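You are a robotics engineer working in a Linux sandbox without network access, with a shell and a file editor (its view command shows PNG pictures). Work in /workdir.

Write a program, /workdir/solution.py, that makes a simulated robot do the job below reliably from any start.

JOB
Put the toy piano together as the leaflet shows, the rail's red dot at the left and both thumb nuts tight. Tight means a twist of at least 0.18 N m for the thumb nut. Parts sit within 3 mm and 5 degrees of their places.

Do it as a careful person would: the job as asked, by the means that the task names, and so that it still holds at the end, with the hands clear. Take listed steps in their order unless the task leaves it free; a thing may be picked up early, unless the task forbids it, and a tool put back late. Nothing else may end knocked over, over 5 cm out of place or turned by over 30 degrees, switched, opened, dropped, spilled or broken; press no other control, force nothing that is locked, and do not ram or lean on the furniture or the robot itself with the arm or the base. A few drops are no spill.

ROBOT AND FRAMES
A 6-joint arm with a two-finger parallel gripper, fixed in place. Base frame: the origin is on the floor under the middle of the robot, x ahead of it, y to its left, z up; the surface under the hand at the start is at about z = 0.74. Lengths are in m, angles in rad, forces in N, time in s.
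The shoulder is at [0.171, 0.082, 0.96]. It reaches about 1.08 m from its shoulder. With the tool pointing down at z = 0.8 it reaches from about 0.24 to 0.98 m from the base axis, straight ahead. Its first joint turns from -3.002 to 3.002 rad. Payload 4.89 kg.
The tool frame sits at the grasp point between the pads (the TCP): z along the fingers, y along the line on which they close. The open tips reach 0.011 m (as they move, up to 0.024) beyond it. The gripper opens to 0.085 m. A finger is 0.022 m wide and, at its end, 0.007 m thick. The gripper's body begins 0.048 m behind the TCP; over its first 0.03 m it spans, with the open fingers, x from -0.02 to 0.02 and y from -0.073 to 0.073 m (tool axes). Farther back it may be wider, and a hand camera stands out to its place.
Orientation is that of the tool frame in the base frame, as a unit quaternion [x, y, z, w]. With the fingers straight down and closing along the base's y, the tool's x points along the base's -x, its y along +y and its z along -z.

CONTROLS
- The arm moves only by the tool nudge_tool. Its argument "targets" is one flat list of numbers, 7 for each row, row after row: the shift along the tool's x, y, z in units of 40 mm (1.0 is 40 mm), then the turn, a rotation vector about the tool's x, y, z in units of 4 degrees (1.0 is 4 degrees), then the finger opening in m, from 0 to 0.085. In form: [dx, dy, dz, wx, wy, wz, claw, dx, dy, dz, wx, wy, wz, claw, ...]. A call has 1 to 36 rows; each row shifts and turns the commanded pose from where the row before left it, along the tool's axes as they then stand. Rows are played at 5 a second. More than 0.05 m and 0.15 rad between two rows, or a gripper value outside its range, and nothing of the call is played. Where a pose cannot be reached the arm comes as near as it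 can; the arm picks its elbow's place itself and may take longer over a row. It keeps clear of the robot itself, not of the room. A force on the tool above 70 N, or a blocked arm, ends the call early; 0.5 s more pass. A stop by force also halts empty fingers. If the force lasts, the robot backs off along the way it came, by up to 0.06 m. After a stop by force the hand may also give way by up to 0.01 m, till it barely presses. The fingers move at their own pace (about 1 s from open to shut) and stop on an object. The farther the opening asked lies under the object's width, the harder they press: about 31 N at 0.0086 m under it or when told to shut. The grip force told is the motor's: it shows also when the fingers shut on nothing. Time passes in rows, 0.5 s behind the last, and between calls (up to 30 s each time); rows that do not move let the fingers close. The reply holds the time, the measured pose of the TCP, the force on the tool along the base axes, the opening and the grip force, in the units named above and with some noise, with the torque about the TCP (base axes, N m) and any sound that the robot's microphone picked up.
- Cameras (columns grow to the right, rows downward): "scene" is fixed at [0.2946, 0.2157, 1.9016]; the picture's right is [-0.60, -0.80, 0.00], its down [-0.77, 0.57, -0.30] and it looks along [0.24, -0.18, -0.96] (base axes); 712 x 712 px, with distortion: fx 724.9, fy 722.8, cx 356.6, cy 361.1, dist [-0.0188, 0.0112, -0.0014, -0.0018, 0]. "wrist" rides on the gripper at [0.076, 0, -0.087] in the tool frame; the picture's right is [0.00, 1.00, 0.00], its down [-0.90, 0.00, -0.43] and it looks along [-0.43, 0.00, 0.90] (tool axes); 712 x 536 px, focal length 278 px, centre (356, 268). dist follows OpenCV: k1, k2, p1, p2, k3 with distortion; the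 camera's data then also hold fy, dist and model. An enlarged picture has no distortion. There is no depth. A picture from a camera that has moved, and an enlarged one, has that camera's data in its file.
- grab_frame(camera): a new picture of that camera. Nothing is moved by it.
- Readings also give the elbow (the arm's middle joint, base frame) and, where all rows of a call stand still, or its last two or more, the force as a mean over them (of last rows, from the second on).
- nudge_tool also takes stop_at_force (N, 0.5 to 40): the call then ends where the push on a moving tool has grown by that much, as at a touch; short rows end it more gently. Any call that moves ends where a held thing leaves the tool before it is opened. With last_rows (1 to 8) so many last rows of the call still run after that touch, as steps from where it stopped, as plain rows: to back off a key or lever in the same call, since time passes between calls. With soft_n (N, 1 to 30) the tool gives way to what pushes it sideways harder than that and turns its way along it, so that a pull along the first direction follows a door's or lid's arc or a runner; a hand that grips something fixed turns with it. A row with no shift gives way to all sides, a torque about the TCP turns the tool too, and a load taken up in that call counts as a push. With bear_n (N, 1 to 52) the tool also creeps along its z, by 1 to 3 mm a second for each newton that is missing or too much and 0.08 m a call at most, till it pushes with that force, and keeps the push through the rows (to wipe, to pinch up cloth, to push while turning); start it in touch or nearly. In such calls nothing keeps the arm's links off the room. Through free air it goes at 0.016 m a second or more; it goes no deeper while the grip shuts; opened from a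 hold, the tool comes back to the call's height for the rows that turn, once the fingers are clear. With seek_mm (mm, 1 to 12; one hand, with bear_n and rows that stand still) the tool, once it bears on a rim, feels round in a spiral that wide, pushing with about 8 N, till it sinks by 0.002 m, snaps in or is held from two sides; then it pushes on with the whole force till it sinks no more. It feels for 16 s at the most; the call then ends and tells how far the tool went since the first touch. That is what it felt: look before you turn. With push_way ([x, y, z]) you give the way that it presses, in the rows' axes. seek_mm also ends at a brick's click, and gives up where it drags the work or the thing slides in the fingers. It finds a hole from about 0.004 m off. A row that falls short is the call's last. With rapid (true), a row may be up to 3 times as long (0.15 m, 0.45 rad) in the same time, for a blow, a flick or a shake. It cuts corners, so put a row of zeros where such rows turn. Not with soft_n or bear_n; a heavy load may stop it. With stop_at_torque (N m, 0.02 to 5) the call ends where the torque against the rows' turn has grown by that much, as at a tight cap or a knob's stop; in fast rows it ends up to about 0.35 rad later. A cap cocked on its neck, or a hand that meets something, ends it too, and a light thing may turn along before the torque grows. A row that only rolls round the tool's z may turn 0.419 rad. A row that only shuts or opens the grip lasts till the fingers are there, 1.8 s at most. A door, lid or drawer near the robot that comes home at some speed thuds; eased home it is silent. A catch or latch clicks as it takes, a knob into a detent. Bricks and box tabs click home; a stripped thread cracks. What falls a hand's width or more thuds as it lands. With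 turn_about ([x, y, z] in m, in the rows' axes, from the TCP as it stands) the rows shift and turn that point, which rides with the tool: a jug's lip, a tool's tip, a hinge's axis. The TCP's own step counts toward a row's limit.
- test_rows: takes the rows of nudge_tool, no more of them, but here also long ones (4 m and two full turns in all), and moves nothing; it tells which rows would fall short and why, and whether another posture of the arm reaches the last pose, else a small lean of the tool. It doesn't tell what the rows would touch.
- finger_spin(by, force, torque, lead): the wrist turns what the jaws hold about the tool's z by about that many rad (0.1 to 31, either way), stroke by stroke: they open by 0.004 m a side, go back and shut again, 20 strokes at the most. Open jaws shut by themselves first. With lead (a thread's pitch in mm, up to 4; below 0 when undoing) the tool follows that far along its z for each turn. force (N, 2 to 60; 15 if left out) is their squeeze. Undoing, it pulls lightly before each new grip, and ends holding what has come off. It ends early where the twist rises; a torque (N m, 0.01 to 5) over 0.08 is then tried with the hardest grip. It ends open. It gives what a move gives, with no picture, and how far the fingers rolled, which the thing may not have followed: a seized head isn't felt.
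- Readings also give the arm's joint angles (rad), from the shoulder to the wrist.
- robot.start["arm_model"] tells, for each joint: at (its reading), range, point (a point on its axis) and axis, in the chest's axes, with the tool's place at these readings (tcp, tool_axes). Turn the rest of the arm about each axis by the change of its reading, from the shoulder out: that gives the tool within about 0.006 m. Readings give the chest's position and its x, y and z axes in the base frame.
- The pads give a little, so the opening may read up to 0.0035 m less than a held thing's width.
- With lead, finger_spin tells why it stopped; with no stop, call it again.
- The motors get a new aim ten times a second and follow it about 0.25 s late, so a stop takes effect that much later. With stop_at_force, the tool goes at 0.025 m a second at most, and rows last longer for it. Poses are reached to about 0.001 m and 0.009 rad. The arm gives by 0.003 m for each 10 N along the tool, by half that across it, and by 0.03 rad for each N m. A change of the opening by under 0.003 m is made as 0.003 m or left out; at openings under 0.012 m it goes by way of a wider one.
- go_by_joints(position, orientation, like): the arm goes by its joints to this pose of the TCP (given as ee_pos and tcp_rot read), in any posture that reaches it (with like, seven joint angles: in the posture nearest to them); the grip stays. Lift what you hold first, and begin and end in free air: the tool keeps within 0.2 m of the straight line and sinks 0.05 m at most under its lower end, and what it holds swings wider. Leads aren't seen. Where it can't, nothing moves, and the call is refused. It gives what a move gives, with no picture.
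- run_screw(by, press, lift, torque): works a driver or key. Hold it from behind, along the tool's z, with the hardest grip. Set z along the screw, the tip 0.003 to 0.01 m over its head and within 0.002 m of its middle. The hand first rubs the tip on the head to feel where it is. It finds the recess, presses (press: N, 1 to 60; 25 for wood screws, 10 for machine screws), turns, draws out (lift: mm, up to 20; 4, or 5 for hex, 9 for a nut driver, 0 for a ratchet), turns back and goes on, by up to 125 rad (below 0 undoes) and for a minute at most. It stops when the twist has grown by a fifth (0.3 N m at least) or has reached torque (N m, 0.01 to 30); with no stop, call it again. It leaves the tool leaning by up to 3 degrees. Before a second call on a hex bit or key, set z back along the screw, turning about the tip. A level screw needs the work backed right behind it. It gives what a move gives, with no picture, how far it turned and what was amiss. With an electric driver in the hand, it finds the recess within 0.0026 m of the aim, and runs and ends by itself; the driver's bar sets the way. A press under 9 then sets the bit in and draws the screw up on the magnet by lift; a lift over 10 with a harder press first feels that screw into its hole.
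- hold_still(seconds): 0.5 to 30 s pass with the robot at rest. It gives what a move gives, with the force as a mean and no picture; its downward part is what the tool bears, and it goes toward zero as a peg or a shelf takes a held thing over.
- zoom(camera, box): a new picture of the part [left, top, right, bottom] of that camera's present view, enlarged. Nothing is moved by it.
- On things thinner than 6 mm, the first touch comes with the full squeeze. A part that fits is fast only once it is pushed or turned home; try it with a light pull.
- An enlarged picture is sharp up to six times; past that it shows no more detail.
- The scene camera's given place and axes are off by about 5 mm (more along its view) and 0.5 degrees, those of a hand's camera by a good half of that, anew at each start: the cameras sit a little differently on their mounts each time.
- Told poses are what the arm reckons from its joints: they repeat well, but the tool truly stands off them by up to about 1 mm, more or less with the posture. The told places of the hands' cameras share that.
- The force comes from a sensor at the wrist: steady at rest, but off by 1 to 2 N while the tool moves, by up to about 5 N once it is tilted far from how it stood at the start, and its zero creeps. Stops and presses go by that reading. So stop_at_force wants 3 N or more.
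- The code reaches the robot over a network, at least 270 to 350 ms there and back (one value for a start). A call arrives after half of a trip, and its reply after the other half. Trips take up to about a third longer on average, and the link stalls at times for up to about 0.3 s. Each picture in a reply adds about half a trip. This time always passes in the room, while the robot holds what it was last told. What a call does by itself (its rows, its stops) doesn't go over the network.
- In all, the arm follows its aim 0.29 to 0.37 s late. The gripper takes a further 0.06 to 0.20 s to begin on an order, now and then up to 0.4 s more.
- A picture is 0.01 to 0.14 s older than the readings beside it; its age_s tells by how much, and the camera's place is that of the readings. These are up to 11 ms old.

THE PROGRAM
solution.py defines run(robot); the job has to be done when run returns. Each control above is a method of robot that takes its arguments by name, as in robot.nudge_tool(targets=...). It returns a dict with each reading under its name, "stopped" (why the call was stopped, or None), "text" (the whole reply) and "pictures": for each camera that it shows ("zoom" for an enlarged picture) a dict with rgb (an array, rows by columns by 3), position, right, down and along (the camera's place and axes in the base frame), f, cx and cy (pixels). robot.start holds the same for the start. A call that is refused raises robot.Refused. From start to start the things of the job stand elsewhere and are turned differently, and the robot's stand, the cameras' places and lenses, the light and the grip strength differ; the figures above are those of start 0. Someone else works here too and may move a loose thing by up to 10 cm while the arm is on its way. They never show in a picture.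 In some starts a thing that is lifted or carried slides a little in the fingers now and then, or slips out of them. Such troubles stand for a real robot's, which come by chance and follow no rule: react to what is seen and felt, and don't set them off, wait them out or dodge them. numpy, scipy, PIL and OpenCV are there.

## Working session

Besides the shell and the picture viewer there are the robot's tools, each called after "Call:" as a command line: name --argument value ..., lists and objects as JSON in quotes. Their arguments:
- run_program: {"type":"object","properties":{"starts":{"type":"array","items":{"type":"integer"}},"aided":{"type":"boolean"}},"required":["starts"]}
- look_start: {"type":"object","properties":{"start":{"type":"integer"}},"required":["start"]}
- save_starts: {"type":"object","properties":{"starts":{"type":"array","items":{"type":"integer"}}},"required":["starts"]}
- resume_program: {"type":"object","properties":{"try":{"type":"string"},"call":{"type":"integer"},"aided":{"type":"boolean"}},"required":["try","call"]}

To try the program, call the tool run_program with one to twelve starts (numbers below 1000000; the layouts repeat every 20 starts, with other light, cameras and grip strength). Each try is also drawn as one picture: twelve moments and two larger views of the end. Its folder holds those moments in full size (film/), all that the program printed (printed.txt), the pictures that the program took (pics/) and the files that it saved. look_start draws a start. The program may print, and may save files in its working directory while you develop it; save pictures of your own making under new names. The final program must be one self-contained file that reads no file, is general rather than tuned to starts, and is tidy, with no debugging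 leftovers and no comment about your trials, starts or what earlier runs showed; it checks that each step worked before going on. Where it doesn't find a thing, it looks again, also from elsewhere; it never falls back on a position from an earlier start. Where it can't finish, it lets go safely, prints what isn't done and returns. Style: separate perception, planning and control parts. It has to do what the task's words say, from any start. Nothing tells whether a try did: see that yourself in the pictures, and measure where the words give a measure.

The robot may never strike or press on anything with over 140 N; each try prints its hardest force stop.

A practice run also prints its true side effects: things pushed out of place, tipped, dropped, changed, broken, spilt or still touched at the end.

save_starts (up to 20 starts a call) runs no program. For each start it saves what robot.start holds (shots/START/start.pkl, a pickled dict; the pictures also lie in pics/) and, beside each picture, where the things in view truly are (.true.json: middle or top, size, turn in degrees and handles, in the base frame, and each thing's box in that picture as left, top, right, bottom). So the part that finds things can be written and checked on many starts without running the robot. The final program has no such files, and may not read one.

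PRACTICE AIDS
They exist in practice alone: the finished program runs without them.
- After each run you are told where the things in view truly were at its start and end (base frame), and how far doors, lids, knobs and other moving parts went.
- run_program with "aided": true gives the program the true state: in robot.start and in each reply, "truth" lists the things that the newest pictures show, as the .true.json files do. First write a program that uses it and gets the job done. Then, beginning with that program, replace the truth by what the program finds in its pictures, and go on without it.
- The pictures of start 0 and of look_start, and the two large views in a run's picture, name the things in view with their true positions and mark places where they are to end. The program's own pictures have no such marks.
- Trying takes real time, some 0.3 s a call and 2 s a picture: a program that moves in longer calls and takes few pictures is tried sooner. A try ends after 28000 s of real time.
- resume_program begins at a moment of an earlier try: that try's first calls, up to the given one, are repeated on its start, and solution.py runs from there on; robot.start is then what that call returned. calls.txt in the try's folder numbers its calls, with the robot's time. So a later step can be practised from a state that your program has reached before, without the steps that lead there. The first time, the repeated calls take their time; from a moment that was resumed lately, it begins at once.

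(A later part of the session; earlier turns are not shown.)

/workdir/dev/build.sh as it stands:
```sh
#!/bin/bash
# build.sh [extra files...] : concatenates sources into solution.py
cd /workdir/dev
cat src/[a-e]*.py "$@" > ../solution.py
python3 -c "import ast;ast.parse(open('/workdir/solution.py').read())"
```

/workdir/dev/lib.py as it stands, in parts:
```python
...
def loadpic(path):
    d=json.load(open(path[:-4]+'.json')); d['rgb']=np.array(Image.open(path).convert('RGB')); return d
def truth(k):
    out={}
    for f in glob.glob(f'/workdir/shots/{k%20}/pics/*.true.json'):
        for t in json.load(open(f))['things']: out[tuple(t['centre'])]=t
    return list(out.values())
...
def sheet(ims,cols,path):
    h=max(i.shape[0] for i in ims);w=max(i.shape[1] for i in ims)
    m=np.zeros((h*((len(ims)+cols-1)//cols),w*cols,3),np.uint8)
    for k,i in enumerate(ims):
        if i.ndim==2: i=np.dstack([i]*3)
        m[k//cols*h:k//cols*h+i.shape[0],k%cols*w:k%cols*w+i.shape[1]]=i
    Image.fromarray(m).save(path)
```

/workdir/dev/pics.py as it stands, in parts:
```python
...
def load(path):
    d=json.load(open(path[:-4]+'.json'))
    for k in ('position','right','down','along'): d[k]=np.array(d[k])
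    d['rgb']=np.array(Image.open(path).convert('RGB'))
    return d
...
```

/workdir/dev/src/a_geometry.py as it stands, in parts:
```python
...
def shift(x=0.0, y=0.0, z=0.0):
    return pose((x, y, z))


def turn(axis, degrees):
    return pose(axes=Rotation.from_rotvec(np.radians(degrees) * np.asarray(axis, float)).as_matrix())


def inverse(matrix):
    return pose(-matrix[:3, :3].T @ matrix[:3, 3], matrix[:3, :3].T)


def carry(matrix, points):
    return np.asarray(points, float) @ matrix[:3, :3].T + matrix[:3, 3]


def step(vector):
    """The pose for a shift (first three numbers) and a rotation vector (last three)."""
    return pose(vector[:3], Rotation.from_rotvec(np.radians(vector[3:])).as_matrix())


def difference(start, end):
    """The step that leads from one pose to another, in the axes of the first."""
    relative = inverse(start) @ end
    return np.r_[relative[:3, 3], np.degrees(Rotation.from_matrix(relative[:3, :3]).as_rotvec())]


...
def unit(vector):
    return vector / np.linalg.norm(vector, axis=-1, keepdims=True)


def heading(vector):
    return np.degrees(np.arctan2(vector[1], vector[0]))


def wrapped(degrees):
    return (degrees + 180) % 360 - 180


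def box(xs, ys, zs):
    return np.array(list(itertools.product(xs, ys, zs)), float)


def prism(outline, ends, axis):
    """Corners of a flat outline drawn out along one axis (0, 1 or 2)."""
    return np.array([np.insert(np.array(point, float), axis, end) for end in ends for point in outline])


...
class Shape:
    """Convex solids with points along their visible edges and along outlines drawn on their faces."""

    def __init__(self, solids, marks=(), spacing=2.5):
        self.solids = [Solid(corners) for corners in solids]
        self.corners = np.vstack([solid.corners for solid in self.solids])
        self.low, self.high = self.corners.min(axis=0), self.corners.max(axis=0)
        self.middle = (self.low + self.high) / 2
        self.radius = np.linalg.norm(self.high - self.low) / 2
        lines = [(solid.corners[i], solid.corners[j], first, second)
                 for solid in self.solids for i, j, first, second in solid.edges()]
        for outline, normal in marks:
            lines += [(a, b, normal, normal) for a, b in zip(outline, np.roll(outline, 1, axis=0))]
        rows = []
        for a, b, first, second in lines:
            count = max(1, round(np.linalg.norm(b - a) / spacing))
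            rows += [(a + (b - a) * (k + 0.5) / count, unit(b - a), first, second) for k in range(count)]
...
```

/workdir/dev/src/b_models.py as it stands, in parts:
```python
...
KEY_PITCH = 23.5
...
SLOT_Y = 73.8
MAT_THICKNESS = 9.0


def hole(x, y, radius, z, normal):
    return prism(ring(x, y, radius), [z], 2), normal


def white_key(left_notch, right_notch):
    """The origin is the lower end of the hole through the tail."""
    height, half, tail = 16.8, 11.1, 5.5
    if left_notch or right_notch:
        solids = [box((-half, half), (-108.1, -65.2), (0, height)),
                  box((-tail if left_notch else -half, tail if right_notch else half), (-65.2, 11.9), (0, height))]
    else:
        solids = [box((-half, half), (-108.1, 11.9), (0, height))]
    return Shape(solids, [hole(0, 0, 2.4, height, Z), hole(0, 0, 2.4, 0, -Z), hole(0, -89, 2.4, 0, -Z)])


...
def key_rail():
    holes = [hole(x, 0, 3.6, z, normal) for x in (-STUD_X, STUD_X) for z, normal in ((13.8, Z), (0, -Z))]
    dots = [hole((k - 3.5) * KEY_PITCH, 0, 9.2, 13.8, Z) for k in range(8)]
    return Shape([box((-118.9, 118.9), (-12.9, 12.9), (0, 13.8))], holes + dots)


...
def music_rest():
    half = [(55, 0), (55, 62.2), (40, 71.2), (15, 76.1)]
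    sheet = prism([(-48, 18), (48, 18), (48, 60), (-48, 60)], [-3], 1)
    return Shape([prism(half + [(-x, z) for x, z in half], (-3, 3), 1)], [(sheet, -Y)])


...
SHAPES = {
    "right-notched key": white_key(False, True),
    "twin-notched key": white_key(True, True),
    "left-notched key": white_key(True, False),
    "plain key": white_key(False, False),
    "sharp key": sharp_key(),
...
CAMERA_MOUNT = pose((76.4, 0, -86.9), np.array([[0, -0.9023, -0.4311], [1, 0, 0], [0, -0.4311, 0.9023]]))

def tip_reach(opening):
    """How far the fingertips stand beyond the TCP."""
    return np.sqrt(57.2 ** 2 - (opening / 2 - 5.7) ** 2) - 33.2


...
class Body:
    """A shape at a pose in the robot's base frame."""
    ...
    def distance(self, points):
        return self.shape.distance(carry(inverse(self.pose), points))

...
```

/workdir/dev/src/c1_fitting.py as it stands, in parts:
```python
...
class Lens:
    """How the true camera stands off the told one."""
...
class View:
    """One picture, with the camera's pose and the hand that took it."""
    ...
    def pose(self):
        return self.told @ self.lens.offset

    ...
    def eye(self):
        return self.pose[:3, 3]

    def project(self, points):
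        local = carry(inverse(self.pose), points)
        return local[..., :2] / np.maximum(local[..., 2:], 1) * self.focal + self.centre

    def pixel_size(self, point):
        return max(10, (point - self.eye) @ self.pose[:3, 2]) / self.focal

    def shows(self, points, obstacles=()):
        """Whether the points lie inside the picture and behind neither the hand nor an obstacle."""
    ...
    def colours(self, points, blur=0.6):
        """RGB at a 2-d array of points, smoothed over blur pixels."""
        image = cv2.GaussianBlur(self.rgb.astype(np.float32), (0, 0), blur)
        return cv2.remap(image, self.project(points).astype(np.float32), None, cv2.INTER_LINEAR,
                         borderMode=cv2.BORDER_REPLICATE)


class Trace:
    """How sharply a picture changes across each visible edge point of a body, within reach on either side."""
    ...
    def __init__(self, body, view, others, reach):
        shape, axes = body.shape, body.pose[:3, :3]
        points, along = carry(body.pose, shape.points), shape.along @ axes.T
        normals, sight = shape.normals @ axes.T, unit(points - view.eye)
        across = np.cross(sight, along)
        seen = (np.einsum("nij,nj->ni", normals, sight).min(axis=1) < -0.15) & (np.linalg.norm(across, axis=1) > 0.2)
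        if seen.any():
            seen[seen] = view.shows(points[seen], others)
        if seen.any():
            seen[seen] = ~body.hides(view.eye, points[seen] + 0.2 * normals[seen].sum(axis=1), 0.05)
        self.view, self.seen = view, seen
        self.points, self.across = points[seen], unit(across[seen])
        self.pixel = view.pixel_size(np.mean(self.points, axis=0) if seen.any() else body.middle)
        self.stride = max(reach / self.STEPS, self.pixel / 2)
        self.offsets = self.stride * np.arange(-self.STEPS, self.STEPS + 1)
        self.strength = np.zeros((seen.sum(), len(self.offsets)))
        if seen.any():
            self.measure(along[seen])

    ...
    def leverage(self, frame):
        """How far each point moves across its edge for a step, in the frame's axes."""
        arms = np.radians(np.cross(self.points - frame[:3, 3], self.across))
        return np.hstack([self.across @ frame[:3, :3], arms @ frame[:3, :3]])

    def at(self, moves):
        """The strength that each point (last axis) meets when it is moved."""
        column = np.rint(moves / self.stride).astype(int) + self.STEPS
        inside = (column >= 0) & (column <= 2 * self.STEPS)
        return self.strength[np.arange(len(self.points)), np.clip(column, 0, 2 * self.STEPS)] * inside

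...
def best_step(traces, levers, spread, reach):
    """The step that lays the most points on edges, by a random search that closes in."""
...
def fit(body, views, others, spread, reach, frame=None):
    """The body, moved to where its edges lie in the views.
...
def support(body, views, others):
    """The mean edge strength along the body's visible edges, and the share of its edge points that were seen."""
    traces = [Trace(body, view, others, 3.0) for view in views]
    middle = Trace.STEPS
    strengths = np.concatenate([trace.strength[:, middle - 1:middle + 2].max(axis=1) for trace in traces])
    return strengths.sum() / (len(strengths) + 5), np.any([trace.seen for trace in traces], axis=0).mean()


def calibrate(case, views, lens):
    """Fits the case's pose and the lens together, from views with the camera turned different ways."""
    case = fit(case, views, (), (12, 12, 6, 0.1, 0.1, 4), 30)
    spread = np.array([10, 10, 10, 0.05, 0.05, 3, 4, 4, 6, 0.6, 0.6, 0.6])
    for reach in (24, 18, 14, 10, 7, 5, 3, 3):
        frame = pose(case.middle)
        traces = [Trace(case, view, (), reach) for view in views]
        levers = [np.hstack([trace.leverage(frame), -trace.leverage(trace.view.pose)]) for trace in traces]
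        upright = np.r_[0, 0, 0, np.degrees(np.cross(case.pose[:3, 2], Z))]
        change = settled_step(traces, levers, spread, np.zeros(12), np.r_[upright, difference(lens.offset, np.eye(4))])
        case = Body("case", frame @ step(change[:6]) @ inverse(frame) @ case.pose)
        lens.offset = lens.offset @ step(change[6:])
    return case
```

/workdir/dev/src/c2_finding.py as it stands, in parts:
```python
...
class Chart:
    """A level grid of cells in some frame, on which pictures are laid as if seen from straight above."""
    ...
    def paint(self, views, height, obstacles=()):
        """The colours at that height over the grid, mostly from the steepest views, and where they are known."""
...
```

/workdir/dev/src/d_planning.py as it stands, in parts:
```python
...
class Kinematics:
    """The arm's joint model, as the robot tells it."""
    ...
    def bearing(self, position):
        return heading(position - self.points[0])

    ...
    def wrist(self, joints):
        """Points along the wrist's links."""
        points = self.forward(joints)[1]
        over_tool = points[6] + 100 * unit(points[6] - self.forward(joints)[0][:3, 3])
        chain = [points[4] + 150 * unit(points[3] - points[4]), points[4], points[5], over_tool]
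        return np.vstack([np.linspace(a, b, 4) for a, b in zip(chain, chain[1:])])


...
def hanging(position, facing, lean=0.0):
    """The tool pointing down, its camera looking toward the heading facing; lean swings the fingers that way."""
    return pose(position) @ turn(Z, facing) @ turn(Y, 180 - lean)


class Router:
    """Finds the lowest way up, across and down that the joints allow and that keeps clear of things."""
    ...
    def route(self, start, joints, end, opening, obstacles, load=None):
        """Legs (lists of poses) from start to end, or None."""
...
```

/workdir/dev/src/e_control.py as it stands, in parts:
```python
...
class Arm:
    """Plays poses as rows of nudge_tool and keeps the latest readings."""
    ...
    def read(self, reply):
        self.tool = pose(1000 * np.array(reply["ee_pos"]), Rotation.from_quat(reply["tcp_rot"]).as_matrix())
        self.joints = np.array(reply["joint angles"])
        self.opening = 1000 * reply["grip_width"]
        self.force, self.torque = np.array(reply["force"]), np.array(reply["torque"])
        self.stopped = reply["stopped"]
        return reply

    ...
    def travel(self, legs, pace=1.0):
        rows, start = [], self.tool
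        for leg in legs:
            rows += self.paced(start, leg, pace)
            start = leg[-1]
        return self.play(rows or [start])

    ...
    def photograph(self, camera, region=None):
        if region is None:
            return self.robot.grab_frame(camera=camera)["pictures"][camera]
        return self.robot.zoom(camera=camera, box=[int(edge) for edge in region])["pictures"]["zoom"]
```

View /tmp/v/a.png

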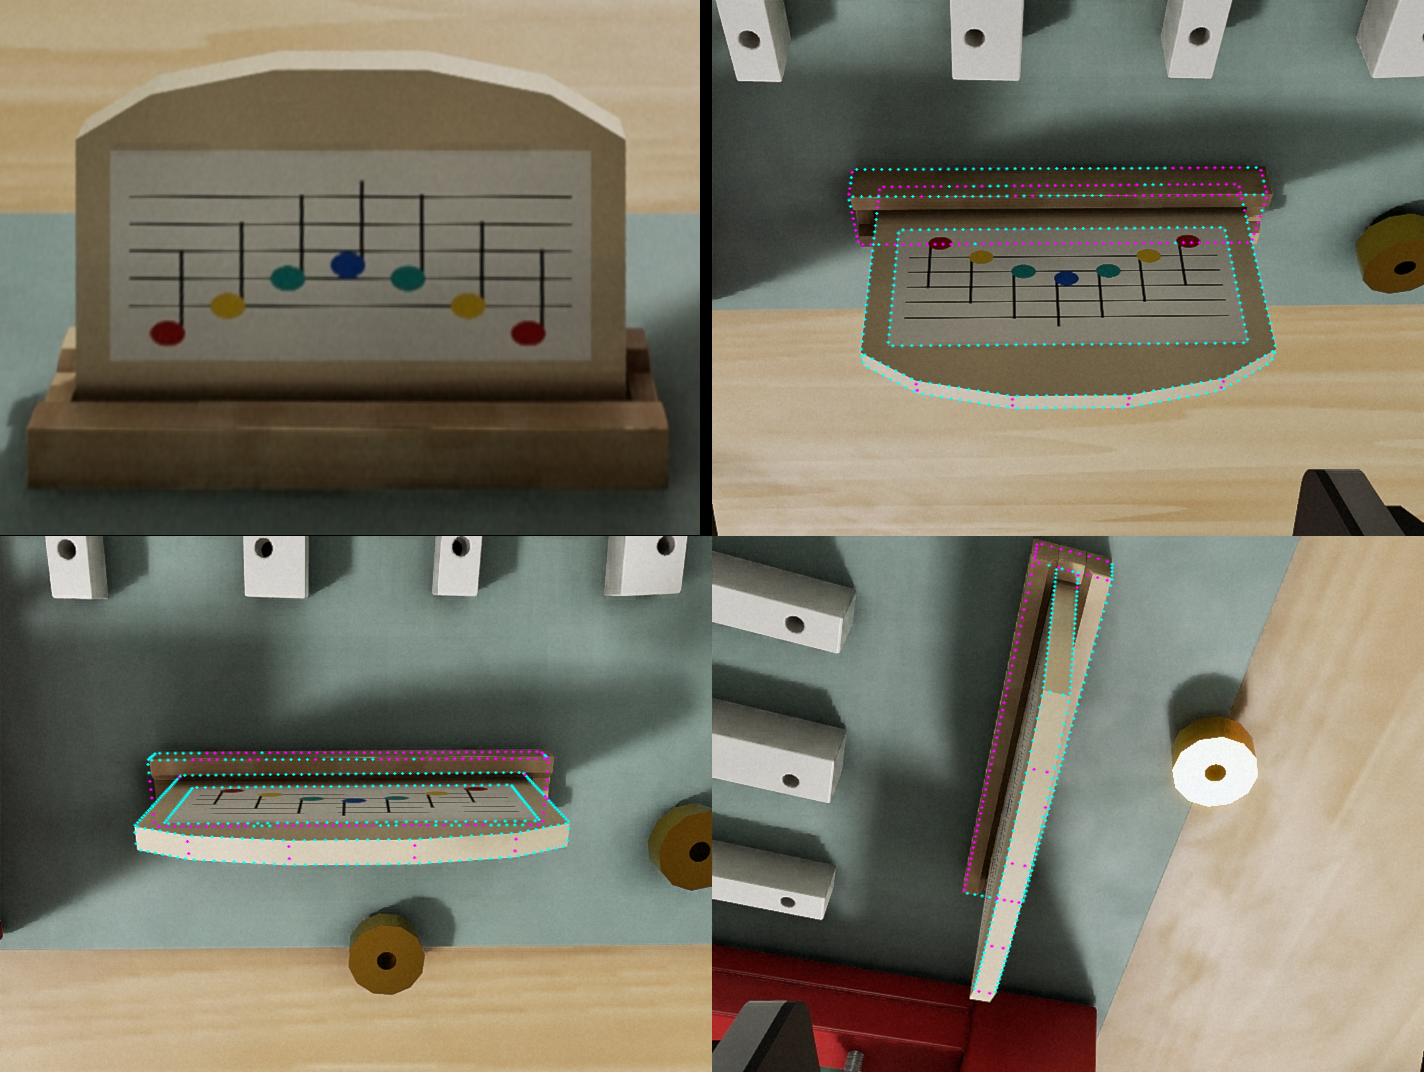

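```bash
cd /workdir; python3 - <<'E'
p='/workdir/dev/src/a_geometry.py'
s=open(p).read()
s=s.replace('''    """Convex solids with points along their visible edges and along outlines drawn on their faces."""

    def __init__(self, solids, marks=(), spacing=2.5):
''','''    """Convex solids with points along their visible edges and along outlines drawn on their faces.

    Spots tell one side from another: a point that is poor in blue, a bluer one near it, and their face's normal.
    """

    def __init__(self, solids, marks=(), spots=(), spacing=2.5):
        self.spots = np.array(spots, float).reshape(-1, 3, 3)
''')
open(p,'w').write(s)
p='/workdir/dev/src/b_models.py'
s=open(p).read()
s=s.replace('''    return Shape(solids, [hole(0, 0, 2.4, height, Z), hole(0, 0, 2.4, 0, -Z), hole(0, -89, 2.4, 0, -Z)])''',
'''    holes = [(0, height, Z), (0, 0, -Z), (-89, 0, -Z)]
    return Shape(solids, [hole(0, y, 2.4, z, normal) for y, z, normal in holes],
                 [((0, y, z), (0, y - 7, z), normal) for y, z, normal in holes])''')
s=s.replace('''    return Shape([box((-118.9, 118.9), (-12.9, 12.9), (0, 13.8))], holes + dots)''',
'''    warm_end = [((-k * KEY_PITCH + 6.5, 0, 13.8), (k * KEY_PITCH + 6.5, 0, 13.8), Z) for k in (1.5, 2.5, 3.5)]
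    return Shape([box((-118.9, 118.9), (-12.9, 12.9), (0, 13.8))], holes + dots, warm_end)''')
s=s.replace('''    return Shape([prism(half + [(-x, z) for x, z in half], (-3, 3), 1)], [(sheet, -Y)])''',
'''    red_notes = [((x, -3, 23.3), (x / 2, -3, 22), -Y) for x in (-36.3, 35.7)]
    return Shape([prism(half + [(-x, z) for x, z in half], (-3, 3), 1)], [(sheet, -Y)], red_notes)''')
open(p,'w').write(s)
p='/workdir/dev/src/c1_fitting.py'
s=open(p).read()
s=s.replace('''        seen = (np.einsum("nij,nj->ni", normals, sight).min(axis=1) < -0.15) & (np.linalg.norm(across, axis=1) > 0.2)
''','''        facing, crease = np.einsum("nij,nj->ni", normals, -sight), (normals[:, 0] * normals[:, 1]).sum(axis=1)
        blunt = (crease > 0.8) & (crease < 0.999) & (facing.min(axis=1) > 0)
        seen = (facing.max(axis=1) > 0.15) & ~blunt & (np.linalg.norm(across, axis=1) > 0.2)
''')
s=s.replace('''        image = cv2.GaussianBlur(self.rgb.astype(np.float32), (0, 0), blur)
        return cv2.remap(image, self.project(points).astype(np.float32), None, cv2.INTER_LINEAR,
                         borderMode=cv2.BORDER_REPLICATE)
''','''        pixels = np.clip(self.project(points), 0, np.array(self.rgb.shape[1::-1]) - 1).astype(np.float32)
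        margin = int(3 * blur) + 2
        low = np.maximum(pixels.min(axis=(0, 1)).astype(int) - margin, 0)
        high = pixels.max(axis=(0, 1)).astype(int) + margin
        patch = cv2.GaussianBlur(self.rgb[low[1]:high[1], low[0]:high[0]].astype(np.float32), (0, 0), blur)
        return cv2.remap(patch, pixels - low.astype(np.float32), None, cv2.INTER_LINEAR)
''')
s=s.replace('''def calibrate(case''','''def spots_agree(body, views, others):
    """From -1 to 1: how well the body's visible spots show in the views."""
    votes = []
    for view, (poor, rich, normal) in itertools.product(views, body.shape.spots):
        points = carry(body.pose, [poor, rich])
        if body.pose[:3, :3] @ normal @ unit(view.eye - points[0]) > 0.25 and view.shows(points, others).all():
            blue = view.colours(points[None], max(0.4, 0.6 / view.pixel_size(points[0])))[0, :, 2]
            votes.append(np.clip(6 * (blue[1] - blue[0]) / (blue[1] + 20) - 1, -1, 1))
    return np.mean(votes) if votes else 0.0


def merit(body, views, others):
    """How well the views bear out that the body lies just there: about 0.7 if so, under 0.4 if not."""
    strength, share = support(body, views, others)
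    return strength * min(1, share / 0.15) + 0.08 * spots_agree(body, views, others)


def calibrate(case''')
open(p,'w').write(s)
E
cat >> dev/src/c2_finding.py <<'E'

    def bars(self, feature, known, length, width, count):
        """The count best places for a bar in which feature stands out on all sides: (contrast, pose)."""
        size = int(np.hypot(*feature.shape))
        long, wide, rim = (2 * round(mm / self.cell / 2) + 1 for mm in (length - 4, width - 3, 3))
        along, aside = (round((mm / 2 + 5) / self.cell) for mm in (length, width))
        filled = np.where(known, feature, np.median(feature[known])).astype(np.float32)
        best, headings = np.zeros(feature.shape, np.float32), np.zeros(feature.shape)
        for angle in np.arange(0, 180, np.clip(450 / length, 2, 6) if length > width else 45):
            matrix = cv2.getRotationMatrix2D((feature.shape[1] / 2, feature.shape[0] / 2), angle, 1)
            matrix[:, 2] += (size - feature.shape[1]) / 2, (size - feature.shape[0]) / 2
            turned = cv2.warpAffine(filled, matrix, (size, size), borderMode=cv2.BORDER_REPLICATE)
            flank, end = cv2.blur(turned, (long, rim)), cv2.blur(turned, (rim, wide))
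            around = np.array([np.roll(flank, aside, 0), np.roll(flank, -aside, 0),
                               np.roll(end, along, 1), np.roll(end, -along, 1)])
            contrast = cv2.blur(turned, (long, wide)) - (around.max(axis=0) + around.mean(axis=0)) / 2
            contrast = cv2.warpAffine(contrast, matrix, feature.shape[::-1], flags=cv2.WARP_INVERSE_MAP) * known
            headings[contrast > best] = angle
            best = np.maximum(best, contrast)
        found = []
        while len(found) < count and best.max() > 0:
            cell = np.unravel_index(best.argmax(), best.shape)
            place = pose(self.grid[cell]) @ turn(Z, headings[cell])
            found.append((best[cell], self.frame @ place))
            best[(np.abs(carry(inverse(place), self.grid))[..., :2] < (0.7 * length, width / 2 + 8)).all(axis=2)] = 0
        return found


def tones(colours):
    """The logarithms of red, green and blue."""
    return np.moveaxis(np.log(colours + 12), -1, 0)


def find_case(views, table_height):
    """The case, found by its green bed between red walls, or None."""
    chart = Chart(shift(z=table_height + MAT_THICKNESS), (-200, 1100), (-1000, 900), 3.0)
    colours, known = chart.paint(views, 25)
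    red, green, blue = tones(colours)
    bed = np.clip(green - red, -0.6, 0.4)
    guesses = [Body("case", place @ turn(Z, angle) @ shift(y=35))
               for _, place in chart.bars(bed, known, 191, 123, 2) for angle in (0, 180)]
    fitted = [fit(guess, views, (), (12, 12, 3, 0.05, 0.05, 4), 24) for guess in guesses]
    best = max(fitted, key=lambda case: merit(case, views, ()), default=None)
    return best if best and merit(best, views, ()) > 0.3 else None


def find_mat(views, case):
    """The grey-green mat that the case stands on."""
    chart = Chart(case.pose, (-640, 640), (-320, 240), 2.0)
    colours, known = chart.paint(views, 0, [case])
    red, green, blue = tones(colours)
    coolness = np.clip(255 * ((green + blue) / 2 - red + 0.45) / 0.55, 0, 255).astype(np.uint8)
    level = cv2.threshold(coolness[known], 0, 1, cv2.THRESH_OTSU)[0]
    under_case = case.distance(chart.points + 5 * Z) < 3
    mask = (known & (coolness > level) & (green - red < 0.4) | under_case).astype(np.uint8)
    labels = cv2.connectedComponents(cv2.morphologyEx(mask, cv2.MORPH_OPEN, np.ones((3, 3))))[1]
    mat = labels == np.median(labels[under_case])
    columns, rows = mat.mean(axis=0), mat.mean(axis=1)
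    xs = chart.grid[0, columns > 0.35 * np.median(columns[columns > 0]), 0][[0, -1]]
    ys = chart.grid[rows > 0.35 * rows.max(), 0, 1][[0, -1]]
    return Body("mat", case.pose, Shape([box(xs + (-1, 1), ys + (-1, 1), (-MAT_THICKNESS, 0))], spacing=6.0))


WHITE_KEYS = ("right-notched key", "twin-notched key", "left-notched key", "plain key")
KEY_LIES = [turn(Z, 90) @ turn(Y, roll) for roll in (0, 90, -90, 180)]


class Family:
    """Parts that look alike from afar: how many there are, the bars that they show as, and the ways they can lie."""

    def __init__(self, kinds, count, bars, lies):
        self.kinds, self.count, self.bars, self.lies = kinds, count, bars, lies


def mottle(red, green, blue):
    hue = red - blue, green - blue
    return sum(np.abs(part - cv2.blur(part, (15, 15))) for part in hue)


FAMILIES = [
    Family(WHITE_KEYS, 8, [(16, 120, 19, lambda red, green, blue: blue)], KEY_LIES),
    Family(("sharp key",), 5, [(14, 75, 12, lambda red, green, blue: -red - green),
                               (6, 70, 27, lambda red, green, blue: -red - green)], KEY_LIES),
    Family(("rail",), 1, [(12, 195, 20, mottle), (12, 238, 24, lambda red, green, blue: red + blue)],
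           [turn(X, roll) for roll in (0, 90, -90, 180)]),
    Family(("thumb nut",), 2, [(12, 23, 23, lambda red, green, blue: red - 2 * blue)],
           [np.eye(4), turn(Z, 15), turn(X, 180), turn(X, 90), turn(Z, 90) @ turn(X, 90)]),
    Family(("music rest",), 1, [(10, 122, 22, lambda red, green, blue: red - blue),
                                (4, 110, 72, lambda red, green, blue: red)],
           [turn(X, roll) for roll in (0, 90, -90)]),
]


def family_of(kind):
    return next(family for family in FAMILIES if kind in family.kinds)


def laid_down(body, mat):
    """The body, raised or lowered and tilted till it rests on the mat, on the table or across the mat's edge."""
    poses = [pose(body.middle) @ step((0, 0, 0, *tilt, 0)) @ pose(-body.middle) @ body.pose
             for angle in np.arange(-12, 12.1, 1.5) for tilt in angle * long_axis(body)[[1, 0]][None] * (1, -1)]
    lifts = []
    for where in poses:
        points = carry(inverse(mat.pose) @ where, body.shape.points)
        over = ((points > mat.shape.low) & (points < mat.shape.high))[:, :2].all(axis=1)
        lifts.append((np.where(over, 0, -MAT_THICKNESS) - points[:, 2]).max())
    best = np.argmin(lifts)
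    return Body(body.kind, shift(z=lifts[best]) @ poses[best], body.shape)


def long_axis(body):
    """The level direction in which the body is longest."""
    return np.r_[np.linalg.svd((body.corners - body.middle)[:, :2])[2][0], 0]


def lying_frame(body):
    """Level axes at the body's middle, x along its length."""
    return pose(body.middle) @ turn(Z, heading(long_axis(body)))


def best_views(point, views, others, count):
    """The views that show the point largest."""
    shown = [view for view in views if view.shows(point[None], others)[0]]
    return sorted(shown, key=lambda view: view.pixel_size(point) / unit(view.eye - point)[2] ** 1.5)[:count]


def with_stand(body):
    """The stand that an upright music rest is in, as a list."""
    upright = body.kind == "music rest" and body.pose[2, 2] > 0.9
    return [Body("stand", body.pose)] if upright else []


def best_guess(guesses, views, others, spread, reach):
    """The guess that the views bear out best once it is fitted: (merit, body)."""
    def rough(guess):
        frame, around = lying_frame(guess), [*others, *with_stand(guess)]
        traces = [Trace(guess, view, around, reach) for view in views]
        levers = [trace.leverage(frame) for trace in traces]
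        move = best_step(traces, levers, np.array(spread, float), reach)
        met = np.concatenate([trace.at(lever @ move) for trace, lever in zip(traces, levers)])
        moved = Body(guess.kind, frame @ step(move) @ inverse(frame) @ guess.pose)
        return met.sum() / (len(met) + 5) + 0.05 * spots_agree(moved, views, around), moved

    results = []
    for _, guess in sorted(map(rough, guesses), key=lambda result: -result[0])[:5]:
        around = [*others, *with_stand(guess)]
        body = fit(guess, views, around, np.array(spread) / 2, reach / 2, lying_frame(guess))
        results.append((merit(body, views, around), body))
    return max(results, key=lambda result: result[0])


def identify(family, place, views, mat, others):
    """What lies at a bar's place, and how: (merit, body)."""
    views = best_views(place[:3, 3] + 10 * Z, views, others, 3)
    if not views:
        return 0.0, None
    guesses = []
    for kind, lie, angle in itertools.product(family.kinds, family.lies, (0, 180)):
        guesses.append(laid_down(Body(kind, place @ turn(Z, angle) @ lie @ pose(-SHAPES[kind].middle)), mat))
    return best_guess(guesses, views, others, (4, 4, 1.5, 3, 2, 4), 9)


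def find_parts(family, count, chart, views, mat, others):
    """Up to count parts of a family within the chart, apart from the other things, the surest first."""
    places = []
    for height, length, width, feature in family.bars:
        colours, known = chart.paint(views, height, [body for body in others if body.kind == "case"])
        for body in others:
            near = np.linalg.norm(chart.points - body.middle, axis=2) < body.shape.radius + height
            known[near] &= body.distance(chart.points[near] * (1, 1, 0) + body.middle * Z) > 1
        places += chart.bars(feature(*tones(colours)), known, length, width, count + 2) if known.any() else []
    found = []
    for contrast, place in sorted(places, key=lambda bar: -bar[0]):
        if all(body.distance(place[:3, 3] * (1, 1, 0) + body.middle * Z) > 1 or worth < 0.55 for worth, body, _ in found):
            worth, body = identify(family, place, views, mat, others)
            if body:
                found.append((worth, body, contrast))
    return sorted(found, key=lambda result: -result[0])
E
cat > /tmp/t7.py <<'E'
exec(open('/workdir/dev/lib.py').read())
cal=pickle.load(open('/workdir/dev/cal.pkl','rb'))
for k in map(int,sys.argv[1:]):
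    files=sorted(glob.glob(f'/workdir/runs/007_start{k}/pics/*wrist.png')); t=time.time()
    c=find_case([View(loadpic(f),85.1,Lens()) for f in files[1:2]],740)
    lens=Lens(); case=Body('case',cal[k][0]); lens.offset=cal[k][1]
    print('==',k,c and difference(case.pose,c.pose),round(time.time()-t,1))
    views=[View(loadpic(f),85.1,lens) for f in files[-10:]]
    mat=find_mat(views,case); print(mat.shape.low,mat.shape.high)
    ch=Chart(case.pose,(-580,580),(-340,170),1.5); others=[case]
    for fam in FAMILIES:
        t=time.time(); found=find_parts(fam,fam.count,ch,views,mat,others)
        for w,b,c in found:
            T=min(truth(k),key=lambda t:np.linalg.norm(np.array(t['centre'])*1000-b.middle)); d=b.middle-np.array(T['centre'])*1000
            print('  %.2f %.2f %-18s'%(w,c,b.kind),carry(inverse(case.pose),b.middle).round(),'up',b.pose[2,:3].round(2),*((T['name'][:8],d.round(1),round(wrapped(heading(b.pose[:3,0])-T['yaw'])),T['tilt']) if np.linalg.norm(d)<15 else ()))
        print(round(time.time()-t,1),'s'); others+=[b for w,b,c in found[:fam.count]]
E
python3 /tmp/t7.py 108
```

```text
== 108 [ 1.46 -0.2  -1.28  0.04 -0.02  0.24] 1.3
[-461. -133.   -9.] [459. 107.   0.]
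  0.88 0.76 left-notched key   [-325.  -68.    8.] up [ 0. -0.  1.] left-not [ 0.7 -0.1 -0.1] 0 0
  0.85 0.58 left-notched key   [162. -69.   9.] up [ 0. -0.  1.] left-not [ 0.6 -0.1  1. ] 1 0
  0.85 0.57 plain key          [271. -66.   9.] up [0.04 0.01 1.  ] plain pi [ 0.4 -0.4  0.8] 0 0
  0.84 0.45 twin-notched key   [324. -66.   9.] up [0. 0. 1.] twin-not [ 1.3 -0.   0.9] 0 0
  0.84 0.68 twin-notched key   [-149.  -67.    9.] up [-0.03  0.    1.  ] twin-not [ 0.7 -1.7  0.3] 0 0
  0.84 0.63 twin-notched key   [-272.  -64.    9.] up [-0.01  0.    1.  ] twin-not [-0.3  0.   0.3] 0 0
  0.76 0.91 right-notched key  [-250.   24.    9.] up [-0.05 -0.    1.  ] right-no [ 1.1 -0.2  0.4] 0 0
  0.74 0.60 plain key          [  24. -160.    5.] up [-1.    0.04  0.08] right-no [ 1.1 -0.1  3.6] -66 90
  0.24 0.42 plain key          [-416.   22.   11.] up [ 1.    0.01 -0.01]
  0.20 0.42 plain key          [-400.  -15.    7.] up [0.01 0.04 1.  ]
14.2 s
  0.77 2.30 sharp key          [ 418. -141.   12.] up [ 0.02 -0.19  0.98] sharp pi [ 0.9 -1.2 -1.6] -1 12
  0.75 1.75 sharp key          [-407.  -64.   13.] up [-0.04  0.    1.  ] sharp pi [ 0.7  1.2 -1.4] 0 0
  0.73 1.16 sharp key          [407. -25.  14.] up [0.01 0.01 1.  ] sharp pi [ 1.4 -0.9 -0.6] 1 0
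  0.72 1.31 sharp key          [-362.   16.   16.] up [ 0.04 -0.02  1.  ] sharp pi [0.6 1.4 1.3] 0 0
  0.67 2.26 sharp key          [-480.  -29.   -4.] up [ 1.   -0.03 -0.04] sharp pi [-0.3  0.4  0.2] -53 90
  0.53 1.19 sharp key          [318. -51.  15.] up [-0.12 -0.01  0.99]
  0.39 1.07 sharp key          [-129.  -77.    4.] up [-1.    0.06 -0.01]
  0.38 1.07 sharp key          [-573. -268.    5.] up [-0.08 -0.    1.  ]
  0.37 1.19 sharp key          [-135.  -87.   15.] up [ 0.11 -0.03  0.99]
6.8 s
  0.33 0.16 rail               [-530. -207.    4.] up [0.02 0.08 1.  ]
  0.25 0.15 rail               [-450.   47.   13.] up [ 0.01  1.   -0.01]
  0.24 0.15 rail               [-422.   79.   12.] up [-0.04  1.   -0.01]
  0.23 0.69 rail               [ 529. -181.    3.] up [ 0.02  0.99 -0.1 ]
  0.22 0.83 rail               [ 528. -149.    4.] up [ 0.   -1.   -0.01]
  0.21 0.70 rail               [ 538. -108.    4.] up [-0.02  0.01 -1.  ]
8.6 s
  0.79 2.61 thumb nut          [-441.   81.    8.] up [-0.02 -0.    1.  ]
  0.68 2.32 thumb nut          [-360.   73.    7.] up [ 0.01 -0.02  1.  ]
  0.44 0.78 thumb nut          [384. 169.   6.] up [0.01 1.   0.02]
  0.36 0.77 thumb nut          [320. 171.  -2.] up [0.03 0.   1.  ]
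2.6 s
  0.34 0.22 music rest         [-473. -141.   36.] up [-0.12 -0.1   0.99]
  0.30 0.24 music rest         [-488. -166.   34.] up [0.08 0.01 1.  ]
  0.28 0.22 music rest         [-497. -238.   29.] up [ 0.02 -0.01  1.  ]
  0.25 0.22 music rest         [-493.  -78.   35.] up [-0.11  0.02  0.99]
  0.24 0.23 music rest         [ 581. -148.   30.] up [-0.    0.03  1.  ]
  0.21 0.23 music rest         [ 576. -302.   30.] up [0.01 0.03 1.  ]
5.1 s
```

```bash
cd /workdir; cat > /tmp/t8.py <<'E'
exec(open('/workdir/dev/lib.py').read())
cal=pickle.load(open('/workdir/dev/cal.pkl','rb')); ims=[]
for k in (108,105,109):
    files=sorted(glob.glob(f'/workdir/runs/007_start{k}/pics/*wrist.png'))
    lens=Lens(); case=Body('case',cal[k][0]); lens.offset=cal[k][1]
    views=[View(loadpic(f),85.1,lens) for f in files[-10:]]
    ch=Chart(case.pose,(-480,-100),(-100,170),1.0)
    for h in (10,40,72): ims.append(ch.paint(views,h,[case])[0][::-1].astype(np.uint8))
    ch=Chart(case.pose,(120,500),(-100,170),1.0); c=ch.paint(views,12,[case])[0][::-1]; r,g,b=tones(c)
    m=sum(np.hypot(*np.gradient(p)) for p in (r-b,g-b,r-g)); ims.append(np.clip(m*600,0,255).astype(np.uint8))
sheet(ims,4,'/tmp/v/a.png')
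E
python3 /tmp/t8.py
```

```text
(no output)
```

View /tmp/v/a.png

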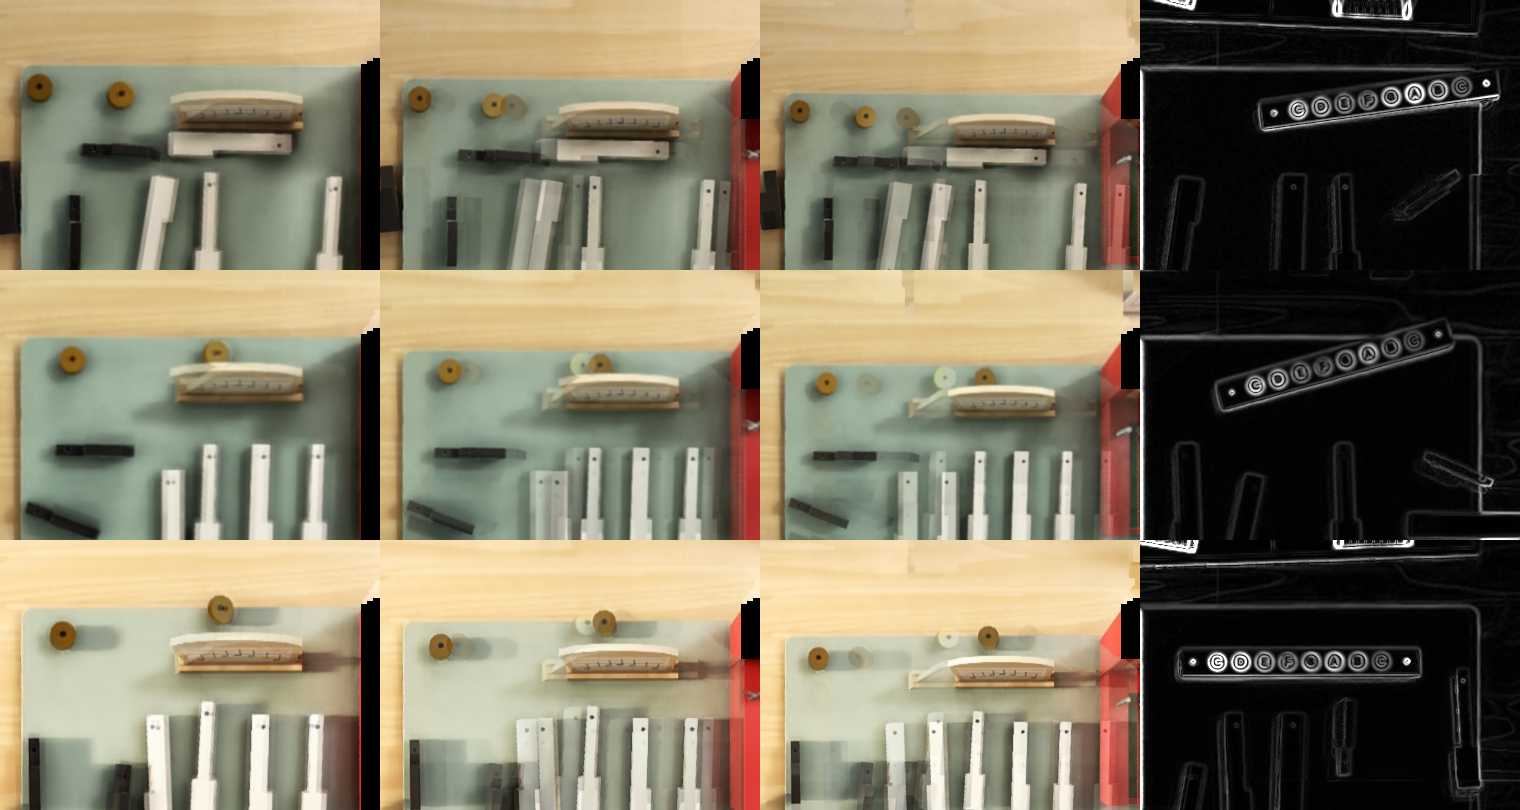

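```bash
cd /workdir; python3 - <<'E'
p='/workdir/dev/src/c2_finding.py'
s=open(p).read()
s=s.replace('''    hue = red - blue, green - blue
    return sum(np.abs(part - cv2.blur(part, (15, 15))) for part in hue)''','''    return np.minimum(1, 3 * sum(np.hypot(*np.gradient(hue)) for hue in (red - blue, green - blue, red - green)))''')
s=s.replace('(12, 195, 20, mottle)','(12, 240, 27, mottle)').replace('(10, 122, 22, lambda red, green, blue: red - blue)','(40, 118, 38, lambda red, green, blue: red - blue)')
s=s.replace('(4, 4, 1.5, 3, 2, 4), 9)','(5, 5, 1.5, 3, 2, 4), 11)')
open(p,'w').write(s)
s=open('/tmp/t7.py').read()
s=s.replace("for w,b,c in found:","for i,(w,b,c) in enumerate(found[:fam.count+1]):").replace("            print('  %.2f %.2f %-18s'","            ok=np.abs(d).max()<2.5 and T['name'][:5].replace('key r','rail')==b.kind[:5] and abs(wrapped(heading(b.pose[:3,0])-T['yaw']))<3 and w>.65\n            if not ok: print('  ',i<fam.count,'%.2f %.2f %-18s'").replace("print(round(time.time()-t,1),'s'); ","")
open('/tmp/t7.py','w').write(s)
E
export OMP_NUM_THREADS=1 OPENBLAS_NUM_THREADS=1; (python3 /tmp/t7.py 100 101 102 103 104 > /tmp/o1 2>&1 &  python3 /tmp/t7.py 105 106 107 108 109 >/tmp/o2 2>&1; wait); cat /tmp/o1 /tmp/o2 | grep -v 'False 0.[0-3]' | cut -c1-130
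```

```text
== 100 [-2.78  0.28 -6.73  0.02 -0.01 -0.  ] 1.2
[-461. -133.   -9.] [461. 107.   0.]
   True 0.75 0.53 plain key          [219. -65.   9.] up [0.03 0.   1.  ] right-no [-0.1  1.5  1.2] 0 0
   False 0.45 0.35 twin-notched key   [122. 169.   1.] up [-0.02  0.04  1.  ]
   False 0.52 0.97 sharp key          [-330.  -51.    5.] up [-0.99  0.   -0.11]
   True 0.76 0.77 rail               [328.  58.   8.] up [-0.    0.09 -1.  ] key rail [-0.   1.8  1.4] 180 0
   True 0.77 0.98 thumb nut          [-251.  105.    8.] up [ 0.02 -0.03  1.  ]
   True 0.69 1.98 thumb nut          [-350.   68.    8.] up [-0.04  0.01  1.  ]
   False 0.42 0.90 thumb nut          [175. 168.  -1.] up [-0.   -0.01  1.  ]
   True 0.37 0.24 music rest         [-176.  -94.    4.] up [-0.01  1.    0.02]
== 101 [-0.49 -1.58 -0.16  0.04  0.01  0.3 ] 1.1
[-461. -133.   -9.] [461. 107.   0.]
   True 0.75 0.51 twin-notched key   [ 297. -247.    2.] up [-0.01 -0.    1.  ] twin-not [0.1 1.  3.4] 0 0
   True 0.66 1.08 sharp key          [133. -62.   2.] up [-1.    0.05 -0.07]
   False 0.63 1.25 sharp key          [334. -39.  11.] up [-0.03 -0.01  1.  ] sharp pi [-2.2 -1.6 -2.4] 0 0
   True 0.80 2.13 thumb nut          [-375.  100.    8.] up [-0.04 -0.01  1.  ]
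   True 0.76 1.38 thumb nut          [-471.   -2.    1.] up [ 0.12 -0.18  0.98]
   True 0.32 0.22 music rest         [396. -79.   2.] up [-0.    1.    0.09]
== 102 [ 2.84  2.77  3.57  0.03  0.02 -0.24] 1.2
[-461. -133.   -9.] [459. 109.   0.]
   True 0.69 0.54 right-notched key  [-165.  -64.    9.] up [-0.01  0.    1.  ] twin-not [-1.4 -0.9  0.7] 0 0
   True 0.69 0.54 right-notched key  [166. -66.   9.] up [-0.01 -0.   -1.  ] left-not [-1.6 -0.   0.7] -180 0
   False 0.47 0.32 plain key          [-548. -163.    4.] up [ 1.   -0.05 -0.  ]
   True 0.68 1.81 sharp key          [-330. -206.    3.] up [-0.03  0.    1.  ] sharp pi [-0.3 -0.  -2.5] 0 0
   True 0.62 1.64 sharp key          [ 313. -203.    4.] up [-0.02  0.01  1.  ] sharp pi [-1.   0.5 -2. ] 0 0
   True 0.62 1.49 sharp key          [-375. -107.   14.] up [0.   0.01 1.  ] sharp pi [-0.6 -1.1 -0.9] 0 0
   False 0.42 0.99 sharp key          [141. -48.   7.] up [-1.    0.01 -0.04]
   True 0.75 0.77 rail               [280.  45.   8.] up [-0.    0.11 -0.99] key rail [-0.1 -0.2  0.2] -180 0
   True 0.68 2.33 thumb nut          [-364.   75.    7.] up [ 0.01 -0.02  1.  ]
   True 0.55 2.33 thumb nut          [-469.  110.    3.] up [-0.08  0.04  1.  ]
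   True 0.47 0.26 music rest         [312. -95.   2.] up [0.01 0.99 0.12]
== 103 [-0.64 -3.15 -5.7   0.    0.   -0.42] 1.4
[-459. -133.   -9.] [461. 107.   0.]
   True 0.71 0.60 right-notched key  [166. -66.   9.] up [-0.01 -0.   -1.  ] left-not [-0.1 -1.   1.8] -180 0
   False 0.58 0.34 left-notched key   [339.  44.   7.] up [-0.15  0.    0.99]
   False 0.53 0.96 sharp key          [316. -44.  12.] up [-0.05  0.   -1.  ]
   True 0.82 0.84 rail               [280.  45.   8.] up [-0.    0.12 -0.99] key rail [0.6 0.2 1.5] -180 0
   True 0.77 2.49 thumb nut          [-395.   85.    8.] up [-0.01 -0.03  1.  ]
   True 0.69 1.25 thumb nut          [-270.   93.    8.] up [-0.01 -0.04  1.  ]
   True 0.29 0.25 music rest         [-499.  -57.    2.] up [-0.08  1.    0.02]
== 104 [-2.24  0.11 -2.19  0.02  0.    0.22] 1.2
[-461. -133.   -9.] [461. 107.   0.]
   False 0.58 0.31 plain key          [242.  59.   8.] up [ 0.02 -0.04  1.  ]
   True 0.66 0.70 rail               [300.  47.   9.] up [ 0.01 -0.09 -1.  ] key rail [0.8 0.1 1.5] -180 0
   True 0.76 2.47 thumb nut          [-425.   70.    8.] up [ 0.03 -0.04  1.  ]
   True 0.71 2.10 thumb nut          [-329.   36.    7.] up [-0.04  0.01  1.  ]
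   False 0.46 0.71 thumb nut          [ 406. -162.   -4.] up [-0.04 -0.03  1.  ]
   True 0.38 0.37 music rest         [ 341. -177.   -1.] up [ 0.09  1.   -0.  ]
== 105 [-3.37  4.2  -4.46  0.02 -0.02 -0.08] 1.3
[-461. -133.   -9.] [461. 107.   0.]
   False 0.42 1.28 sharp key          [-291. -115.   13.] up [0.07 0.01 1.  ]
   True 0.31 0.28 rail               [-573. -272.   -2.] up [ 0.02  0.07 -1.  ]
   True 0.79 2.46 thumb nut          [-408.   78.    7.] up [0.   0.02 1.  ]
   True 0.62 1.16 thumb nut          [-264.   83.    7.] up [0.05 0.05 1.  ]
   True 0.28 0.27 music rest         [-450. -157.    0.] up [-0.07  1.   -0.01]
== 106 [ 3.64  0.31 -2.8   0.   -0.    0.81] 1.3
[-461. -133.   -9.] [461. 107.   0.]
   False 0.43 1.02 sharp key          [  82. -117.    1.] up [-1.    0.02  0.06]
   True 0.74 1.02 thumb nut          [-253.   87.    7.] up [-0.02 -0.03  1.  ]
   True 0.67 1.93 thumb nut          [-344.   69.    7.] up [-0.03 -0.    1.  ]
   True 0.41 0.25 music rest         [272. -27.   1.] up [-0.01  1.    0.1 ]
== 107 [-234.81  -46.03    1.04    0.03    0.02   -0.28] 1.3
[-459. -133.   -9.] [461. 107.   0.]
   False 0.54 1.15 sharp key          [206.  78.   6.] up [1.   0.01 0.09]
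   True 0.62 0.68 rail               [292.  75.   8.] up [-0.    0.05  1.  ] key rail [-1.  -1.1  0.3] -1 0
   True 0.82 2.43 thumb nut          [-447.   80.    8.] up [-0.    0.02  1.  ]
   True 0.76 1.92 thumb nut          [-326.   93.    7.] up [ 0.01 -0.    1.  ]
   False 0.52 0.96 thumb nut          [473. -30.   0.] up [-0.07  0.17  0.98]
   True 0.26 0.24 music rest         [-501.  -67.    2.] up [-0.11  0.99  0.  ]
== 108 [ 1.46 -0.2  -1.28  0.04 -0.02  0.24] 1.2
[-461. -133.   -9.] [459. 107.   0.]
   True 0.76 0.60 plain key          [  24. -159.    2.] up [-1.   -0.06 -0.07] right-no [ 1.2 -0.6  1.1] -47 90
   True 0.67 2.26 sharp key          [-480.  -29.   -4.] up [ 1.   -0.03 -0.03] sharp pi [-0.3  0.5  0.2] -57 90
   False 0.56 1.19 sharp key          [318. -45.  14.] up [-0.13  0.01  0.99]
   True 0.65 0.31 rail               [359.  71.   7.] up [-0.    0.04  1.  ] key rail [ 1.2 -0.9 -0.7] 0 0
   True 0.78 2.61 thumb nut          [-441.   80.    8.] up [ 0.01 -0.01  1.  ]
   True 0.69 2.32 thumb nut          [-360.   73.    7.] up [-0.01 -0.    1.  ]
   False 0.44 0.78 thumb nut          [384. 173.   3.] up [-0.02  1.   -0.06]
   True 0.28 0.24 music rest         [514. 170.  29.] up [-0.01 -0.02  1.  ]
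== 109 [ 0.75  3.59  2.96  0.05 -0.01  0.3 ] 1.1
[-459. -131.   -9.] [639. 239.   0.]
   True 0.83 0.65 rail               [279.  47.   8.] up [-0.    0.15 -0.99] key rail [-0.3 -0.1  0. ] 180 0
   True 0.81 2.76 thumb nut          [-418.   74.    8.] up [ 0. -0.  1.]
   True 0.78 1.20 thumb nut          [-259.   99.    8.] up [0.01 0.02 1.  ]
   False 0.46 1.20 thumb nut          [165. 175.  14.] up [0.01 1.   0.  ]
   True 0.46 0.22 music rest         [252.  -9.   0.] up [-0.06  1.    0.04]
   False 0.41 0.30 music rest         [377.  -8.   2.] up [-0.08  1.    0.03]
```

```bash
cd /workdir; cat >> dev/src/d_planning.py <<'E'


AIM_ROW = 165
CLEAR_VIEW = (136, 0, 576, 331)


def aimed(point, distance, facing, lean):
    """The tool pose from which the point shows in the middle of the picture's part that the fingers leave clear."""
    tool = hanging((0, 0, 0), facing, lean)
    sight = (tool @ CAMERA_MOUNT)[:3, :3] @ unit(np.array([0, AIM_ROW - CAMERA_CENTRE[1], CAMERA_FOCAL]))
    return pose(point - distance * sight - carry(tool, CAMERA_MOUNT[:3, 3])) @ tool


def framing(tool, points):
    """The region to enlarge so that the points fill the picture."""
    local = carry(inverse(tool @ CAMERA_MOUNT), points)
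    pixels = local[:, :2] / np.maximum(local[:, 2:], 1) * CAMERA_FOCAL + CAMERA_CENTRE
    whole = 2 * CAMERA_CENTRE
    low, high = np.clip([pixels.min(axis=0) - 18, pixels.max(axis=0) + 18], 0, whole)
    size = whole * max(*((high - low) / whole), 1 / 6)
    corner = np.clip((low + high - size) / 2, 0, whole - size)
    return np.r_[corner, corner + size]
E
python3 - <<'E'
p='/workdir/dev/src/b_models.py'
s=open(p).read()
s=s.replace('''

def tip_reach''','''CAMERA_FOCAL, CAMERA_CENTRE = 278.0, np.array([356.0, 268.0])


def tip_reach''',1)
s=s.replace("MAT_THICKNESS = 9.0","MAT_THICKNESS = 9.0\nTABLE_HEIGHT = 740.0")
open(p,'w').write(s)
p='/workdir/dev/src/c2_finding.py'
s=open(p).read()
s=s.replace('find_case(views, table_height)','find_case(views)').replace('table_height','TABLE_HEIGHT').replace('> 0.3 else None','> 0.5 else None')
open(p,'w').write(s)
E
cat > dev/collect.py <<'E'

def run(robot):
    arm=Arm(robot); kin=Kinematics(robot.start); router=Router(kin); lens=Lens(); obstacles=[]; bias=[]
    def look(region=None):
        v=View(arm.photograph('wrist',region),arm.opening,lens); bias.append(difference(arm.tool,v.tool)); return v
    def go(T):
        legs=router.route(arm.tool,arm.joints,T,85,obstacles)
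        if legs is None: return False
        arm.travel(legs); return True
    def visit(point,distance,facing,lean):
        out=kin.bearing(point)
        for k,(f,l) in enumerate(((facing,lean),(facing+20,lean),(out,8),(out,18),(out,30))):
            if go(aimed(point,distance,f,l)):
                if k: print('fallback',k,end=' ')
                return True
        print('NO ROUTE',point)
    views=[]
    for b in (-25,-70,20):
        visit(carry(turn(Z,b),(650,0,TABLE_HEIGHT)),600,b,-5); views.append(look()); case=find_case(views)
        if case: break
    print('case',len(views),round(merit(case,views,()),2)); obstacles.append(case); face=heading(case.pose[:3,1]); views=[]
    for f,l in ((0,5),(-65,10),(0,28),(65,10),(0,-17)):
        if visit(carry(case.pose,(0,-30,30)),280,face+f,l): views.append(look(framing(arm.tool,case.corners)))
    case=calibrate(case,views,lens); print('cal',round(merit(case,views,()),2),difference(np.eye(4),lens.offset).round(1))
    for y,xs in ((-230,(-390,-130,130,390)),(-80,(480,240,-240,-480)),(70,(-390,-190,190,390))):
        for x in xs:
            if visit(carry(case.pose,(x,y,0)),330,face,-5): look(CLEAR_VIEW)
    print('bias',np.mean(bias,0).round(2),np.std(bias,0).round(2))
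    import pickle; pickle.dump((case.pose,lens.offset,np.array(bias)),open('cal.pkl','wb'))
E
dev/build.sh collect.py
```

```text
(no output)
```

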